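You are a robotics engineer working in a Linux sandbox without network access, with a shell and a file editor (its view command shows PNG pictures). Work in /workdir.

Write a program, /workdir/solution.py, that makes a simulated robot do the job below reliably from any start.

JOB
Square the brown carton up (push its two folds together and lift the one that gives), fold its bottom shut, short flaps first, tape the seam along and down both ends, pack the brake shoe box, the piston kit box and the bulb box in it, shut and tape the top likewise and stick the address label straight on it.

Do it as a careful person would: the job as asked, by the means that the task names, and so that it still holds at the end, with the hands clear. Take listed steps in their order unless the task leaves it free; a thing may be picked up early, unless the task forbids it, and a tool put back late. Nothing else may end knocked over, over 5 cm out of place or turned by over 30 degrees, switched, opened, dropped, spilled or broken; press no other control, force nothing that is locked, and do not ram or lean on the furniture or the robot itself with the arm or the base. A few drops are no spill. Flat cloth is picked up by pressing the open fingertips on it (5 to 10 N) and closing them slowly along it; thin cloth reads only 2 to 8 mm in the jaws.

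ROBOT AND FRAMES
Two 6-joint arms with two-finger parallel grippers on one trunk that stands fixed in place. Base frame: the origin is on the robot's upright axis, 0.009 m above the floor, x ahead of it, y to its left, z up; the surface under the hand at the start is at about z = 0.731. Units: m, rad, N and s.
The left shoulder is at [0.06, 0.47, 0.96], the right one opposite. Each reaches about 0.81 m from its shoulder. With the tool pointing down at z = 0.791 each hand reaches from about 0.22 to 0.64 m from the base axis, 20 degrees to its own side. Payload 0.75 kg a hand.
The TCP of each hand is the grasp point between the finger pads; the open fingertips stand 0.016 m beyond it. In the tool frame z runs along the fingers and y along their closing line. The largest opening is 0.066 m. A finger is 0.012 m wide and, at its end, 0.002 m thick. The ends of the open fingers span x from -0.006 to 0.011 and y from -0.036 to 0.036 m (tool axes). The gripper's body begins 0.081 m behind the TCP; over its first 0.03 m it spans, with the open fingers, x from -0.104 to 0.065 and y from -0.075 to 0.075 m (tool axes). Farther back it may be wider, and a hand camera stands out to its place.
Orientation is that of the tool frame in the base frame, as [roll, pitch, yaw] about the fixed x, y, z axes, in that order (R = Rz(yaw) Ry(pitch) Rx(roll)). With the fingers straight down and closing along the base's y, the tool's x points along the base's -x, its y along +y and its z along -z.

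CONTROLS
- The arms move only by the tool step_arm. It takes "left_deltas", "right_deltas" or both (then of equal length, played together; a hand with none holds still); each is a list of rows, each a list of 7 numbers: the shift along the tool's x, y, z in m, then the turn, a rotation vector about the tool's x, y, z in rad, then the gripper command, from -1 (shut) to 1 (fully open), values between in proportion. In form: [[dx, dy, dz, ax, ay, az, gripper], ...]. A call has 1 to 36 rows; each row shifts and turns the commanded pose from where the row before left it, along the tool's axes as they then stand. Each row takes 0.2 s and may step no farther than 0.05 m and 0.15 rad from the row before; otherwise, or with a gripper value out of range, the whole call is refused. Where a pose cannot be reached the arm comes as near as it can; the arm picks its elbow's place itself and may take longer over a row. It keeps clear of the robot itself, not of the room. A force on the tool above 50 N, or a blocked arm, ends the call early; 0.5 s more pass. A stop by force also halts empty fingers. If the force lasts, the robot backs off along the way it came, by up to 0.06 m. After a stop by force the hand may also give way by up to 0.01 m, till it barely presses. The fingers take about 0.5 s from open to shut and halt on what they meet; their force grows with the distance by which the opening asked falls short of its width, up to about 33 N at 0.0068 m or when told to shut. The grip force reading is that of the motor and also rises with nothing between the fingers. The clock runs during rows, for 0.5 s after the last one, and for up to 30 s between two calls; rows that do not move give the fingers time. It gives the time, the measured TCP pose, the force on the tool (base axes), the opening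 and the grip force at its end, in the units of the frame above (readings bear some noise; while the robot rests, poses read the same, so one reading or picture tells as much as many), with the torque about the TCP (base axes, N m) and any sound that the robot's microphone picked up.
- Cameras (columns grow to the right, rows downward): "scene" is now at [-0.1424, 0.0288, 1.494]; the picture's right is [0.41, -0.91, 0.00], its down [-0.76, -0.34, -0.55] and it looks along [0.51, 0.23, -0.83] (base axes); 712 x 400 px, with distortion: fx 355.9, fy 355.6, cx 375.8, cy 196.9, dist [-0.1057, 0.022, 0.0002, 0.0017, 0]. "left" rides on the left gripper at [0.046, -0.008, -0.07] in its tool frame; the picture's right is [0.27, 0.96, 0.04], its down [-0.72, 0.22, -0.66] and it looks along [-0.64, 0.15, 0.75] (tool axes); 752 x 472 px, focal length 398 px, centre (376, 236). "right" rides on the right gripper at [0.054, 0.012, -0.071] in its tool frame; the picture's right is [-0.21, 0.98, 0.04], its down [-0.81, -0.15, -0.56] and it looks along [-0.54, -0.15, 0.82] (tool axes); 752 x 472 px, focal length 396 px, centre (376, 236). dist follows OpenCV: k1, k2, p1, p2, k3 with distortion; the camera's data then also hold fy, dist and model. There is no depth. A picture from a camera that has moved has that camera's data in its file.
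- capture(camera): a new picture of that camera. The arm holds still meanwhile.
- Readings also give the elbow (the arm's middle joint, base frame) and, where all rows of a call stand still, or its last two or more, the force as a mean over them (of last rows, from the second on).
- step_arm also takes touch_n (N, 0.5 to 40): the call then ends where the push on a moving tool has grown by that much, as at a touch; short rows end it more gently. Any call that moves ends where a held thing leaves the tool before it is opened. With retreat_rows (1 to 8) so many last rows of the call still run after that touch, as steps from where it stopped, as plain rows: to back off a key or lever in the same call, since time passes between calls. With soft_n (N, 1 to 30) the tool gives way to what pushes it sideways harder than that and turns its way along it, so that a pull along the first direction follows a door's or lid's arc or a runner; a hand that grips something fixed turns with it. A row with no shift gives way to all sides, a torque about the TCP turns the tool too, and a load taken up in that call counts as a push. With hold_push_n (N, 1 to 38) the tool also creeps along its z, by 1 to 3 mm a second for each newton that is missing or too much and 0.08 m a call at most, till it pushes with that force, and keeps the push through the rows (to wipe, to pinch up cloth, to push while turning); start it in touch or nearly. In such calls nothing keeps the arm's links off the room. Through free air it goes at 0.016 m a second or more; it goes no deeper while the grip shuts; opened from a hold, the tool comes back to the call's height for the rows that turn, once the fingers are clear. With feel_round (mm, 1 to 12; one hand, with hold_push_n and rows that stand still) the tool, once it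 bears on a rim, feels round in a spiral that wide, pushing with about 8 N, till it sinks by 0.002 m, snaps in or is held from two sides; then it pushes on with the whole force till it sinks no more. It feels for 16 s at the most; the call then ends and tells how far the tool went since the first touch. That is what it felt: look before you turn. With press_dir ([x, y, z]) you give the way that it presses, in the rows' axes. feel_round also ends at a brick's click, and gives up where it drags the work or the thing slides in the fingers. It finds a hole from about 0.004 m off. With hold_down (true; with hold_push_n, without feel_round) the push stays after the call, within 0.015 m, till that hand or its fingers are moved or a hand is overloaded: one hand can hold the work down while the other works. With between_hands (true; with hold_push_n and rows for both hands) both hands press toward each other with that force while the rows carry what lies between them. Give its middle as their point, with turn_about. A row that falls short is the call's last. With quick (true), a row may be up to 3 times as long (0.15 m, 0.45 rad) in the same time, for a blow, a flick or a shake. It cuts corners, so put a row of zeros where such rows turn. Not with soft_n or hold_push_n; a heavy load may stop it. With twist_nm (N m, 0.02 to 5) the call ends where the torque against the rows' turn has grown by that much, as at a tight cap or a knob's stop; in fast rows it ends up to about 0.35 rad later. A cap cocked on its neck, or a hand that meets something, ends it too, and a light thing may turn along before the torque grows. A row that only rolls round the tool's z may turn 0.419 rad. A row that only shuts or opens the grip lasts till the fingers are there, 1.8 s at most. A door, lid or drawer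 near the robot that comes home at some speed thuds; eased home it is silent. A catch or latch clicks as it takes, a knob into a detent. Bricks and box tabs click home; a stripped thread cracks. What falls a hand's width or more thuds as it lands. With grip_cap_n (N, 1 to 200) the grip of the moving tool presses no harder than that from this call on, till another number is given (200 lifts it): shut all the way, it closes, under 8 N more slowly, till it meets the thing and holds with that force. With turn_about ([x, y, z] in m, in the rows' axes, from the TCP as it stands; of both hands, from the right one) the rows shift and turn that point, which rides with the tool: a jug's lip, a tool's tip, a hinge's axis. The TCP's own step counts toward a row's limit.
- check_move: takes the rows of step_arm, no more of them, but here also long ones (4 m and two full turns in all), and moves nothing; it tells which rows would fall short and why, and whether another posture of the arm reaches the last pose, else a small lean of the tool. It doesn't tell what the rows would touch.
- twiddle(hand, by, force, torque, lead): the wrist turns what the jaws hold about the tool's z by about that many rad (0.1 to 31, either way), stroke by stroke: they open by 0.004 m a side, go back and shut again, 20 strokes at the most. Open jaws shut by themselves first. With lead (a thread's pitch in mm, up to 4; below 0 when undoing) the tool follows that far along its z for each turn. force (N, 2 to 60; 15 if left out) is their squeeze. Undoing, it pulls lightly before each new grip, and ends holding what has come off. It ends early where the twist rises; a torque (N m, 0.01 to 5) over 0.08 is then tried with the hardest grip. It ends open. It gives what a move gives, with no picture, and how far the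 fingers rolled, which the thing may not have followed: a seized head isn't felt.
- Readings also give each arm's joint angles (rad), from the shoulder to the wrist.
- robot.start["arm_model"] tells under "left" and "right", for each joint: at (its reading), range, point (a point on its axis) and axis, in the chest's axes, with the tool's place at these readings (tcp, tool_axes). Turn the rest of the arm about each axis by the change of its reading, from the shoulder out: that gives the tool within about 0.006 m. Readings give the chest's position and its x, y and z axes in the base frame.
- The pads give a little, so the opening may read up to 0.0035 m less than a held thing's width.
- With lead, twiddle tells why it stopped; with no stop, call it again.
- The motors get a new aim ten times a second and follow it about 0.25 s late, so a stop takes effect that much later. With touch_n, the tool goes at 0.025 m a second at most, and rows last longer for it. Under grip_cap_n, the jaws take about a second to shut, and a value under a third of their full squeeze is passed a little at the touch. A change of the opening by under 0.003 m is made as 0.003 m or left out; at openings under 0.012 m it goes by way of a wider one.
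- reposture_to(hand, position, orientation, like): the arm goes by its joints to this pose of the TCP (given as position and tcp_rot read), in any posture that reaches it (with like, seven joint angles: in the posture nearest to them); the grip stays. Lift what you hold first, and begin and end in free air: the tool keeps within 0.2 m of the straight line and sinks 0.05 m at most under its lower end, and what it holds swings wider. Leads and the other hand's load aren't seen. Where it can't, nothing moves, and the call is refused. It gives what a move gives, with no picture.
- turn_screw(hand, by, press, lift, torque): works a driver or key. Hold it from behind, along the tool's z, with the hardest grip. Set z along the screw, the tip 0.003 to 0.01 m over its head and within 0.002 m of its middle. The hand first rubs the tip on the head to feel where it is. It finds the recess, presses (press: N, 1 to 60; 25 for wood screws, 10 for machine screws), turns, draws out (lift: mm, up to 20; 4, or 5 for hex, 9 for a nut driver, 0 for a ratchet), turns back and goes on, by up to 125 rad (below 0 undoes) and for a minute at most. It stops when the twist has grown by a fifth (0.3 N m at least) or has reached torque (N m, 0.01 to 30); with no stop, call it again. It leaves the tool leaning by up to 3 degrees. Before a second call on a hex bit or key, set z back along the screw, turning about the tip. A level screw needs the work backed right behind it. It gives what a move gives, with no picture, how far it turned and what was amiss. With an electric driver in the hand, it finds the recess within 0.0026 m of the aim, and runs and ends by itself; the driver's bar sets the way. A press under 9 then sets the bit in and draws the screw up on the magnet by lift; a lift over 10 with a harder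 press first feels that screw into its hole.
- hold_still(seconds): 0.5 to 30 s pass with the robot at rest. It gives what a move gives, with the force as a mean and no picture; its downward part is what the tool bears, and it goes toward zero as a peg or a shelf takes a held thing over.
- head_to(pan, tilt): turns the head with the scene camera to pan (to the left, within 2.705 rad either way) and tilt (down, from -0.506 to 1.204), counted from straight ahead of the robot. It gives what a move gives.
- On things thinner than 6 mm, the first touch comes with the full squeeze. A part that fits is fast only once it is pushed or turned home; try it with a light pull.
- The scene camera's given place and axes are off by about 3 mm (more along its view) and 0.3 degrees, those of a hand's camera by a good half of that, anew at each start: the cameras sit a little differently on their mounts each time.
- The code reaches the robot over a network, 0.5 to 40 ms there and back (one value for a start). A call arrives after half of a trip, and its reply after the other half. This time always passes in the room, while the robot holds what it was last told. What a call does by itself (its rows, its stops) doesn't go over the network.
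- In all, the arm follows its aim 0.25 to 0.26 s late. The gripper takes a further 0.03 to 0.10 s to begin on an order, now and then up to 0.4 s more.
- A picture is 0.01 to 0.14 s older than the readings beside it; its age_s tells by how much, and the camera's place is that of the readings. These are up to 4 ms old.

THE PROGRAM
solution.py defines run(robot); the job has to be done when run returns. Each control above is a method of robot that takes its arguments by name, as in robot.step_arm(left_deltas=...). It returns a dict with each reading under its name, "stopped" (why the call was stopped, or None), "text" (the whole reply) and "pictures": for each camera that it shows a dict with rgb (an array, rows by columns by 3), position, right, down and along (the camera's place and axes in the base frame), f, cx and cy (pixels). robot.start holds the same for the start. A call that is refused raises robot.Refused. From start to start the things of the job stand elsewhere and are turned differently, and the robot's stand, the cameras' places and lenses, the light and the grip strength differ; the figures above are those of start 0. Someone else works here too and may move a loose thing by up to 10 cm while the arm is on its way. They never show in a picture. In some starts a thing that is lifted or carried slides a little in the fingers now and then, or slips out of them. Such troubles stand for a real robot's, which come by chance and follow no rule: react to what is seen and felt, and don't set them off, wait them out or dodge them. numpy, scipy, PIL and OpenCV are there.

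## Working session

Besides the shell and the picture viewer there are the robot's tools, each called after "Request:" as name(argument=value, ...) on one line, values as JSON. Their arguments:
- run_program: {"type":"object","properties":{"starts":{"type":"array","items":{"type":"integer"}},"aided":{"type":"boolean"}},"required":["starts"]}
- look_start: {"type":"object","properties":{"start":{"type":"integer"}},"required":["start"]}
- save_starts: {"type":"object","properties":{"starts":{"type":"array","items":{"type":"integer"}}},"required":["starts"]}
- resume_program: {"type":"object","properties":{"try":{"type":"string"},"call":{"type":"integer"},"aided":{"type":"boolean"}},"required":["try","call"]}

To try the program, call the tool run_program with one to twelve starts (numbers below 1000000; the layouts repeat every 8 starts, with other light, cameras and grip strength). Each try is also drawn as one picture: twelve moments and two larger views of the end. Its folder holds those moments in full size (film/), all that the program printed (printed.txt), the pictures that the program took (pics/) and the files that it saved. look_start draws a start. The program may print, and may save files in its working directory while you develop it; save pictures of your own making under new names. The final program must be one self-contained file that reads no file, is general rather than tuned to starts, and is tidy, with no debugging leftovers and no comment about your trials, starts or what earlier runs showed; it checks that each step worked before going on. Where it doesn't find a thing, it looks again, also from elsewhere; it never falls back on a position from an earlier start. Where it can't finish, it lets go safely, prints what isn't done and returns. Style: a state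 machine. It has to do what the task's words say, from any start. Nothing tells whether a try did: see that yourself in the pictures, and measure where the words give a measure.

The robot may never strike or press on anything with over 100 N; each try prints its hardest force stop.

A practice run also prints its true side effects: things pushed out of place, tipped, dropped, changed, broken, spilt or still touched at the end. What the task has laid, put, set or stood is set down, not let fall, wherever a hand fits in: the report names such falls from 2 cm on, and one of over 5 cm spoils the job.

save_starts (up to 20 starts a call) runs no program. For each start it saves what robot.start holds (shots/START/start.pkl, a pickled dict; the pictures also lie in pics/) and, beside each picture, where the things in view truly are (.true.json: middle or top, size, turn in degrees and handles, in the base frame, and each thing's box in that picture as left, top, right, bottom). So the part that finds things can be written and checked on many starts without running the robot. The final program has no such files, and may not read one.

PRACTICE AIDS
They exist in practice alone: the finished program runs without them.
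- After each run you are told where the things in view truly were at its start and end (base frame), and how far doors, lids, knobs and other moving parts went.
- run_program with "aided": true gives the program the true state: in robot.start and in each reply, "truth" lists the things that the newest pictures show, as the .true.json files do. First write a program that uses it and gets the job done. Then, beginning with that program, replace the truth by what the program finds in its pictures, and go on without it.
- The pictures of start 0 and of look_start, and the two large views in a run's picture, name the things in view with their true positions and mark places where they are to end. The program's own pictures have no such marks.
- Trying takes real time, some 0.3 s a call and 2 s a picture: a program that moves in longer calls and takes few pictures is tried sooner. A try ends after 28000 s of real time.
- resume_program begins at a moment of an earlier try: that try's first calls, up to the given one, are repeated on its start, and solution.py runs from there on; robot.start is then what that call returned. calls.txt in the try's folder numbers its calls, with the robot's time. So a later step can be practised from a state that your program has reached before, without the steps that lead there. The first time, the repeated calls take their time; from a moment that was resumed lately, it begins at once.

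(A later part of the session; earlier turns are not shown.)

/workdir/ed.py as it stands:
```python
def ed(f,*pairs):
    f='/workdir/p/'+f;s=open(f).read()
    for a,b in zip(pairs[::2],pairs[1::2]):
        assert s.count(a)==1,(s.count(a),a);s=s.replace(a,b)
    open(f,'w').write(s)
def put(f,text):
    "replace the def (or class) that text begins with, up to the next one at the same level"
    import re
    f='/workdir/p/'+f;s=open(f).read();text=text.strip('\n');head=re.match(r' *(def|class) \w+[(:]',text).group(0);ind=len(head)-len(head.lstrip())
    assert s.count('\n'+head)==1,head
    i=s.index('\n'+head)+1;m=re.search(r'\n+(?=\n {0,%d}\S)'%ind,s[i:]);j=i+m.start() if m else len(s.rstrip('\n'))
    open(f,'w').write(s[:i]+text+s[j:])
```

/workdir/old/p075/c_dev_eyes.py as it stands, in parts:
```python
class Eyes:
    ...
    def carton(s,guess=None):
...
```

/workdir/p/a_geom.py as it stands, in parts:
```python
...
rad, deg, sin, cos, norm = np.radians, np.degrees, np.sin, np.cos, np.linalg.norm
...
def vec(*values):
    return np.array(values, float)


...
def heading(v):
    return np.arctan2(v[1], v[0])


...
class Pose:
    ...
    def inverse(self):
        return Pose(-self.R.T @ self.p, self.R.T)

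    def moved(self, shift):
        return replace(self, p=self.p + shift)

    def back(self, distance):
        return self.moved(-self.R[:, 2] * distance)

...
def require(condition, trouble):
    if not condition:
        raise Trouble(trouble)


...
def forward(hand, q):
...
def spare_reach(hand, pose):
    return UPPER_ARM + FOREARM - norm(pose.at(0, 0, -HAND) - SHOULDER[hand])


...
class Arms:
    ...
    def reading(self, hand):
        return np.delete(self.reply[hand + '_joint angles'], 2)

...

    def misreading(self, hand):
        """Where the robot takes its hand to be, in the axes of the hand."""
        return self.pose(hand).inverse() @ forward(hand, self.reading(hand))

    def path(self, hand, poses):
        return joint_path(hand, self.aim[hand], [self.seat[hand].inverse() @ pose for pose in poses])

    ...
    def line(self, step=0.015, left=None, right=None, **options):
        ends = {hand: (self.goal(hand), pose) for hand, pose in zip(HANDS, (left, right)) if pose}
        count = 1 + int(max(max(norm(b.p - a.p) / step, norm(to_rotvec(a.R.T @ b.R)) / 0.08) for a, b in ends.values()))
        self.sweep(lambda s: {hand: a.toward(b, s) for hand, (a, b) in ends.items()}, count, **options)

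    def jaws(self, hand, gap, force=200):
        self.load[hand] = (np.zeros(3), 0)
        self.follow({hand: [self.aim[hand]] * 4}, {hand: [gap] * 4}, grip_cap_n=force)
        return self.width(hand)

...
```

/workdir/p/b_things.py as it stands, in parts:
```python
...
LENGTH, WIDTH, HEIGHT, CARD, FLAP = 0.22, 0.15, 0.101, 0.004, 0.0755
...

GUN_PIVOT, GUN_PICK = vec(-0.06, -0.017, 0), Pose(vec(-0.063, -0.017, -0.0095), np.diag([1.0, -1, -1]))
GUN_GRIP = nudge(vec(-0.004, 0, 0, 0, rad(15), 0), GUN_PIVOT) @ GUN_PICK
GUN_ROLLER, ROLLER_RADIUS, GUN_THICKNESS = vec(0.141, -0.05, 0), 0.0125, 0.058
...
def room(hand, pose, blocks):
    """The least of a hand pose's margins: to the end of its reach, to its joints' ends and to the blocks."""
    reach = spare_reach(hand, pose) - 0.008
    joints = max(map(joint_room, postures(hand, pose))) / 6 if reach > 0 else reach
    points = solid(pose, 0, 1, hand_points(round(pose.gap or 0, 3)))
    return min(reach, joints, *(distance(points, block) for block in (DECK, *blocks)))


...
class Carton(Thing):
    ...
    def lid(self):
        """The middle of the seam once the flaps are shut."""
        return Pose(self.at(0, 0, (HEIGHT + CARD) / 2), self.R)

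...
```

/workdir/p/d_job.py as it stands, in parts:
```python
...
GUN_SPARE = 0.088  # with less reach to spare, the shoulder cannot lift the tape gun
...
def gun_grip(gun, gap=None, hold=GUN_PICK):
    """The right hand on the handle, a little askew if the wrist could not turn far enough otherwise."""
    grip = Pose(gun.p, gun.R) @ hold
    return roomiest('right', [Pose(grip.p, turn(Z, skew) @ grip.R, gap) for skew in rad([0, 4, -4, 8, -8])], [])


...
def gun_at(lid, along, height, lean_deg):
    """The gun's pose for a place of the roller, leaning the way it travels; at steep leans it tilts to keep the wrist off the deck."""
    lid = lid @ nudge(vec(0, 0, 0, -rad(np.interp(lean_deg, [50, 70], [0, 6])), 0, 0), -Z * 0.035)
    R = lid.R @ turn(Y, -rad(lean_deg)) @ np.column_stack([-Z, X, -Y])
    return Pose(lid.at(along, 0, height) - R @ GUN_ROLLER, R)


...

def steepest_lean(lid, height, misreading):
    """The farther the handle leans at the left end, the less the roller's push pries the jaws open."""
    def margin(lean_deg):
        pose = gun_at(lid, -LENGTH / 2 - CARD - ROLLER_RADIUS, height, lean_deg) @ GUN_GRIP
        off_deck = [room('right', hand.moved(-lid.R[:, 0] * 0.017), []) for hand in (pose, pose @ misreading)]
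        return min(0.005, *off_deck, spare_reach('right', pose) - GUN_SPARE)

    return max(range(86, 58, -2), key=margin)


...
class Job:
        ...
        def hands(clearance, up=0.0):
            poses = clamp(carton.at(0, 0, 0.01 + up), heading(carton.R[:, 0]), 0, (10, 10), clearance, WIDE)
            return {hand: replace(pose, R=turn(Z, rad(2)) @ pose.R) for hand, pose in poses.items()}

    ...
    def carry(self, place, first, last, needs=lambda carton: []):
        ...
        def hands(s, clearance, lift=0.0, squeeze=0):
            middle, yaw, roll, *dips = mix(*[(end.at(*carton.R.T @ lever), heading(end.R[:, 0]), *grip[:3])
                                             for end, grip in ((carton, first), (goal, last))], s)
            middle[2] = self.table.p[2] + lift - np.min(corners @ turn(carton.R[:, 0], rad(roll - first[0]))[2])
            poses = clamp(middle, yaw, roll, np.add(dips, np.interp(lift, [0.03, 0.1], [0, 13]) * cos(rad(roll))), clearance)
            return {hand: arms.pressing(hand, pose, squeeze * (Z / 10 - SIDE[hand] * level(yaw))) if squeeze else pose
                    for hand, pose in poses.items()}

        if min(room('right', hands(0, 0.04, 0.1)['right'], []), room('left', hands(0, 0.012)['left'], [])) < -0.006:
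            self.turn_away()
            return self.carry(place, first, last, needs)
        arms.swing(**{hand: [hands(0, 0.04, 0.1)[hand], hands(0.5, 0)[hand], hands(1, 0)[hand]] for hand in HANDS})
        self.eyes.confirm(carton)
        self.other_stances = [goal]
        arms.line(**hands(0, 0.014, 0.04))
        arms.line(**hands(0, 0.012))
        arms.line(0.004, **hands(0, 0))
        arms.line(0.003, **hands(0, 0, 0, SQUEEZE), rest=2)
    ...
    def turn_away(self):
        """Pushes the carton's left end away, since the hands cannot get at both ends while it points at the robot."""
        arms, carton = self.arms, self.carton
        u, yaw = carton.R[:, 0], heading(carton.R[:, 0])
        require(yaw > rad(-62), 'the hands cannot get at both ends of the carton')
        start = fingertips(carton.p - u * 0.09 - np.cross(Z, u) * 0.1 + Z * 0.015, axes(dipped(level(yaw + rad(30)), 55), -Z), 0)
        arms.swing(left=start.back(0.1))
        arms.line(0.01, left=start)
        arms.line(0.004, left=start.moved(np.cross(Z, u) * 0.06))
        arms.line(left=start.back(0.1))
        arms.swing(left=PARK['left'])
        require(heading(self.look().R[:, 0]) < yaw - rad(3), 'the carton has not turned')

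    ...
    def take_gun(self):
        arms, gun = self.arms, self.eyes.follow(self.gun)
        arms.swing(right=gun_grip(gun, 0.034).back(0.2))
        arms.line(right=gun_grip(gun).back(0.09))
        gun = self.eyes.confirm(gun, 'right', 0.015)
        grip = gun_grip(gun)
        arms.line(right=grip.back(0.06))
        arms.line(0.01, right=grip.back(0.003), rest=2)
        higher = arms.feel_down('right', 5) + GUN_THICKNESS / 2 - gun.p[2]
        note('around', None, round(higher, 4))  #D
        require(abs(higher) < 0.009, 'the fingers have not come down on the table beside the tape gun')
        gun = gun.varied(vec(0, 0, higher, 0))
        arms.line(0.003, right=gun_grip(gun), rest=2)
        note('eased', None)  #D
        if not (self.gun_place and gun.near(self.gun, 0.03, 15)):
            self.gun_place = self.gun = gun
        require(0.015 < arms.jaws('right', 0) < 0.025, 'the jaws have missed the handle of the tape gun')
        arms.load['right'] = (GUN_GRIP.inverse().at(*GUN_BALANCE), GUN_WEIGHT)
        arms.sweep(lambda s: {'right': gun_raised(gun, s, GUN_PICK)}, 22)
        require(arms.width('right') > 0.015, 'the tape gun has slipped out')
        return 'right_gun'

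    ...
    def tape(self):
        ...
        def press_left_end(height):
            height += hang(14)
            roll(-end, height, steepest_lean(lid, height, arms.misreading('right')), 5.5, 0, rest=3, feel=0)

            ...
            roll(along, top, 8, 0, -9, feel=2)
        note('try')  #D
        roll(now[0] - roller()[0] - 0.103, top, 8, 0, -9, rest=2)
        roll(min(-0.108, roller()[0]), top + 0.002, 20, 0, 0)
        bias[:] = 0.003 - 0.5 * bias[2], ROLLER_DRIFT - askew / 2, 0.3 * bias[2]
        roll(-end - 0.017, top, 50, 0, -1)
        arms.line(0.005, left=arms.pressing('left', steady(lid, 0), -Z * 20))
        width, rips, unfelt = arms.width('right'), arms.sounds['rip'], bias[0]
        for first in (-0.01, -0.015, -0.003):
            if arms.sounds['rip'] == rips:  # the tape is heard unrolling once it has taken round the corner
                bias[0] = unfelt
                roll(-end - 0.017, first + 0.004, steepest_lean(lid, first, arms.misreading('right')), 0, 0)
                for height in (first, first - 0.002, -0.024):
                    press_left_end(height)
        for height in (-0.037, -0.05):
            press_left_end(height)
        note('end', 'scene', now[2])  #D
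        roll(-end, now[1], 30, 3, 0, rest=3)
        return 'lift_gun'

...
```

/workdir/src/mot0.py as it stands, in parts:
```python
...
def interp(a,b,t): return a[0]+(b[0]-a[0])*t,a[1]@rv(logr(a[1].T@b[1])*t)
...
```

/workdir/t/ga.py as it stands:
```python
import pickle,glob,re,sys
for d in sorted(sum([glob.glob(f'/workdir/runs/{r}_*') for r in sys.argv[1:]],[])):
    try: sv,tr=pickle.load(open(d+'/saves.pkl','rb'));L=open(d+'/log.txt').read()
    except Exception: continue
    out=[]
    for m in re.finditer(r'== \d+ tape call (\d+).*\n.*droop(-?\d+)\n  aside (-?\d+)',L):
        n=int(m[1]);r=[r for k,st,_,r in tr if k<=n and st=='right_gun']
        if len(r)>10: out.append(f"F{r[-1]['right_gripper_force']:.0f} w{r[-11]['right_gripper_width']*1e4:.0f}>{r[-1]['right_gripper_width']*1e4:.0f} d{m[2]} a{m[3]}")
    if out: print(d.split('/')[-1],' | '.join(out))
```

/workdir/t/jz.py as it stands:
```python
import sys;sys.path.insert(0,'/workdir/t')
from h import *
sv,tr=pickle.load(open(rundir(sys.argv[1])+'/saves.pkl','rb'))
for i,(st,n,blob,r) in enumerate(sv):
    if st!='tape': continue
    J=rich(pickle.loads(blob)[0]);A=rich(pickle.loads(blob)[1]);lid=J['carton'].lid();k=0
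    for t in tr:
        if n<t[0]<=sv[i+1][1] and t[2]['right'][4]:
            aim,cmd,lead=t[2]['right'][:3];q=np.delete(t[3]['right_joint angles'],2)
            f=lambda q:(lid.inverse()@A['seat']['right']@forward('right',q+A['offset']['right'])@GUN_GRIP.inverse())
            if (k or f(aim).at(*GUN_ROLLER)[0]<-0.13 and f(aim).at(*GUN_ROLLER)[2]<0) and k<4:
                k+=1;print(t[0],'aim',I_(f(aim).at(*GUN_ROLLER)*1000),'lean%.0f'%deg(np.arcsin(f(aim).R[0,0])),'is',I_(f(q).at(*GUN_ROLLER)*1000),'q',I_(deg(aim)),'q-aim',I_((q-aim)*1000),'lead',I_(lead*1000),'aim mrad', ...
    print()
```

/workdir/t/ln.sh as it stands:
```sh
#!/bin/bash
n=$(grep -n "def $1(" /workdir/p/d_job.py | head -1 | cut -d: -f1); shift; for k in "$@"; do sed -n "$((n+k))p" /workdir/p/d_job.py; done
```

```bash
cd /workdir && cat > /tmp/e.py <<'E'
from ed import *
ed('a_geom.py','''    def misreading(self, hand):
        """Where the robot takes its hand to be, in the axes of the hand."""
        return self.pose(hand).inverse() @ forward(hand, self.reading(hand))
''','''    def as_read(self, hand, pose):
        """Where the robot takes its hand to be at a pose; by that it keeps the hand off its own body."""
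        return replace(forward(hand, self.path(hand, [pose])[0] - self.offset[hand]), gap=pose.gap)
''')
ed('b_things.py','-0.017, -0.0095)','-0.017, -0.012)')
ed('d_job.py','''def steepest_lean(lid, height, misreading):
    """The farther the handle leans at the left end, the less the roller's push pries the jaws open."""
    def margin(lean_deg):
        pose = gun_at(lid, -LENGTH / 2 - CARD - ROLLER_RADIUS, height, lean_deg) @ GUN_GRIP
        off_deck = [room('right', hand.moved(-lid.R[:, 0] * 0.017), []) for hand in (pose, pose @ misreading)]
        return min(0.005, *off_deck, spare_reach('right', pose) - GUN_SPARE)

    return max(range(86, 58, -2), key=margin)
''','''def steepest_lean(arms, lid, height):
    """The farther the handle leans at the left end, the less the roller's push pries the jaws open."""
    def margin(lean_deg):
        pose = gun_at(lid, -LENGTH / 2 - CARD - ROLLER_RADIUS, height, lean_deg) @ GUN_GRIP
        off_deck = min(room('right', hand, []) for hand in (pose, arms.as_read('right', pose)))
        return min(0.005, off_deck - 0.005, spare_reach('right', pose) - GUN_SPARE)

    return max(range(86, 58, -1), key=margin)
''',"steepest_lean(lid, height, arms.misreading('right'))","steepest_lean(arms, lid, height)",
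'''        for first in (-0.01, -0.015, -0.003):
''','''        sinking = np.interp(arms.reply['right_gripper_force'], [22, 30], [0.006, 0])
        for first in sinking - vec(0.009, 0.016, 0.003):
''',"first + 0.004, steepest_lean(lid, first, arms.misreading('right')), 0, 0)","first + 0.002, steepest_lean(arms, lid, first) - 9, 0, 0)  # the arm only sinks from here on",
"(first, first - 0.002, -0.024)","(first, first - 0.002, sinking - 0.024)",
'''        require(0.015 < arms.jaws('right', 0) < 0.025,''','''        if arms.jaws('right', 0) > 0.021:  # only the fingertips have reached the handle
            arms.jaws('right', 0.034)
            arms.line(0.003, right=gun_grip(gun).back(-0.003), rest=2)
        require(0.015 < arms.jaws('right', 0) < 0.025,''',
'''        if min(room('right', hands(0, 0.04, 0.1)['right'], []), room('left', hands(0, 0.012)['left'], [])) < -0.006:
''','''        if heading(carton.R[:, 0]) > rad(-60) and (room('right', hands(0, 0.04, 0.1)['right'], []) < -0.006
                                                   or room('left', arms.as_read('left', hands(0, 0.012)['left']), []) < 0.002):
''','''        require(yaw > rad(-62), 'the hands cannot get at both ends of the carton')
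''','')
E
python3 - < /tmp/e.py; awk 'length>140 && !/#D$/ {print FILENAME": "FNR}' p/[a-d]*.py; sed -n '/^def joint_path/,/^def joint_torques/p' p/a_geom.py | head -24; grep "take_gun" runs/151_start121/log.txt; ./mk2 -r 151_start121 -i $(grep "take_gun" runs/151_start121/log.txt | tail -1 | awk '{print $2}') -q -w roller -stop take_label
```

```text
def joint_path(hand, q, poses):
    path = []
    for pose in poses:
        q = q + min((wrap(option - q) for option in postures(hand, pose)), key=lambda change: np.abs(change).sum())
        path.append(q)


def best_posture(hand, poses):
    """Joint angles at the first pose from which the others are followed farthest from the joints' ends."""
    poses = poses[:1] + [a.toward(b, s / 6) for a, b in zip(poses, poses[1:]) for s in range(1, 7)]

    def merit(q):
        return min(joint_room(joint_path(hand, q, poses)), 0.5) - 0.05 * abs(q[3])
    return max(postures(hand, poses[0]), key=merit)


class Arms:
    """Moves both arms, allowing for friction, sag, the offsets of the joints' readings and how each arm sits on the trunk."""

    def __init__(self, robot):
        self.robot = robot
        self.reply = robot.start
        self.offset, self.lead = ({hand: np.zeros(6) for hand in HANDS} for _ in range(2))
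== 9 take_gun call 163 t=321
== 34 take_gun call 500 t=942
resume 151_start121 call 500 take_gun
built 1967 lines
```

Request:
resume_program(try="151_start121", call=500, aided=true)

```text
start 121: the program ran to its end; ended at 1142 s after 124 calls; force stops 0; side effects: none; picture: runs/153_start121/film.png
truly, at the start (base frame, m): brown carton middle [0.342, 0.053, 0.75], turned -64.0 degrees; brake shoe box middle [0.297, 0.317, 0.769], turned -70.0 degrees; brown carton inside top [0.302, 0.033, 0.827], turned -64.0 degrees; piston kit box middle [0.38, 0.297, 0.77], turned -79.0 degrees; bulb box middle [0.448, 0.305, 0.767], turned -91.0 degrees; address label middle [0.546, 0.308, 0.824], turned -106.0 degrees; brown carton left bottom flap middle [0.25, 0.047, 0.757], turned to 0.0 degrees (shut 90.0, open 0.0); brown carton front bottom flap middle [0.262, 0.014, 0.75], turned to 0.0 degrees (shut 90.0, open 0.0); brown carton left wall middle [0.326, 0.084, 0.757], turned to 2.0 degrees (shut 90.0, open 0.0); brown carton left top flap middle [0.403, 0.122, 0.757], turned to 0.0 degrees (shut 90.0, open 0.0); brown carton back bottom flap middle [0.328, -0.121, 0.759], turned to 0.0 degrees (shut 90.0, open 0.0); brown carton front top flap middle [0.422, 0.092, 0.75], turned to 0.0 degrees (shut 90.0, open 0.0); brown carton back wall middle [0.408, -0.082, 0.759], turned to 178.0 degrees (shut 90.0, open 0.0); brown carton back top flap middle [0.488, -0.042, 0.759], turned to 0.0 degrees (shut 90.0, open 0.0); label feeder middle [0.571, 0.301, 0.786], turned -106.0 degrees; carton leaflet middle [0.689, -0.02, 0.881], turned -89.0 degrees
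truly, at the end (base frame, m): brown carton middle [0.475, -0.045, 0.801], turned -55.0 degrees; address label middle [0.546, 0.308, 0.824], turned -106.0 degrees; brown carton right top flap middle [0.454, -0.15, 0.848], turned to 90.0 degrees (shut 90.0, open 0.0); brown carton back top flap middle [0.38, -0.111, 0.851], turned to 90.2 degrees (shut 90.0, open 0.0); red tape gun middle [0.478, -0.352, 0.777], turned 41.0 degrees; brown carton back wall middle [0.349, -0.133, 0.801], turned to 90.3 degrees (shut 90.0, open 0.0); brown carton right wall middle [0.475, -0.181, 0.801], turned to 89.7 degrees (shut 90.0, open 0.0); brown carton front top flap middle [0.444, -0.067, 0.851], turned to 90.3 degrees (shut 90.0, open 0.0); brown carton left top flap middle [0.37, -0.028, 0.848], turned to 90.0 degrees (shut 90.0, open 0.0); label feeder middle [0.571, 0.301, 0.786], turned -106.0 degrees
truly, parts that move: brown carton left bottom flap turns from 90 (shut) to 0 (open) degrees: 0 at the start, 0 to 127.9 on the way, 89.7 at the end; brown carton front bottom flap turns from 90 (shut) to 0 (open) degrees: 0 at the start, 0 to 90.3 on the way, 90 at the end; brown carton left wall turns from 90 (shut) to 0 (open) degrees: 2 at the start, 2 to 135 on the way, 89.7 at the end; brown carton left top flap turns from 90 (shut) to 0 (open) degrees: 0 at the start, 0 to 121 on the way, 90 at the end; brown carton back bottom flap turns from 90 (shut) to 0 (open) degrees: 0 at the start, 0 to 90.3 on the way, 90 at the end; brown carton front top flap turns from 90 (shut) to 0 (open) degrees: 0 at the start, -1 to 90.3 on the way, 90.3 at the end; brown carton back wall turns from 90 (shut) to 0 (open) degrees: 178 at the start, 45 to 178 on the way, 90.3 at the end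; brown carton back top flap turns from 90 (shut) to 0 (open) degrees: 0 at the start, -1.3 to 90.3 on the way, 90.2 at the end
```

```bash
cd /workdir; r=$(ls -d runs/15* | tail -1); echo $r; grep -E "^ *(roll)? *(-1[24][0-9],|0,12)" $r/log.txt | sed -E 's/^ *(roll)? *//; s/ yaw-?[0-9]+//; s/ F[-0-9,]+\]/]/' | paste - - - | cut -c1-200; grep -E "  tape |TROUBLE|Error" $r/log.txt | cut -c1-100; python3 t/jz.py ${r#runs/}; python3 t/ga.py $(echo ${r#runs/} | cut -c1-3)
```

```text
runs/153_start121
0,12>5,11,-3r[7,6,12 s1 w183]	-144,12>5,15,-7[-145,16,2 s3 w185]	-144,-1>5,18,-3[-144,24,-11 s1 w185]
-126,-3>11,21,-3[-126,9,-24 s-3 w197]	-126,8>17,21,-4!r[-126,5,-24 s-4 w207]	-126,7>19,20,-1![-127,5,-25 s-4 w211]
-126,-12>19,17,-6!r[-127,5,-51 s-4 w216]	-126,-25>22,18,-1![-128,5,-59 s-4 w216]	-126,-25>21,15,-2![-135,-2,-36 s-2 w204]
  tape 81,81,81,81,81,81,81,81,81,81,81,81,81,81,80,81,80,81,81,81,81,80,81,81,81,81,81,81,81,81,81,
  tape 79,79,79,79,79
  tape 85,85,84,85,85
584 aim -139,18,-2 lean67 is -138,18,-4 q 82,48,74,55,-48,-109 q-aim 0,6,-6,11,1,-9 lead 3,28,-9,4,3,-4 aim mrad 830,1292 False
586 aim -110,22,-2 lean77 is -115,21,-6 q 81,50,75,55,-47,-116 q-aim 6,5,-5,-1,2,14 lead -3,28,9,-4,-2,-4 aim mrad 864,1312 False
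588 aim -103,23,8 lean77 is -109,21,3 q 80,48,77,54,-47,-116 q-aim 8,2,0,-7,-3,31 lead -3,-28,-6,4,3,-4 aim mrad 829,1342 False
590 aim -101,23,8 lean77 is -107,20,6 q 80,47,77,54,-47,-116 q-aim 10,-8,11,-10,-1,26 lead -3,-28,9,-4,-3,4 aim mrad 827,1349 False

153_start121 F21 w195>185 d1 a11
```

```bash
cd /workdir && cat > /tmp/e.py <<'E'
from ed import *
ed('d_job.py','[22, 30], [0.006, 0]','[22, 30], [0.007, 0]')
E
python3 - < /tmp/e.py; cp -r p old/p154; ./mk2 -q -t 12
```

```text
built 1967 lines
```

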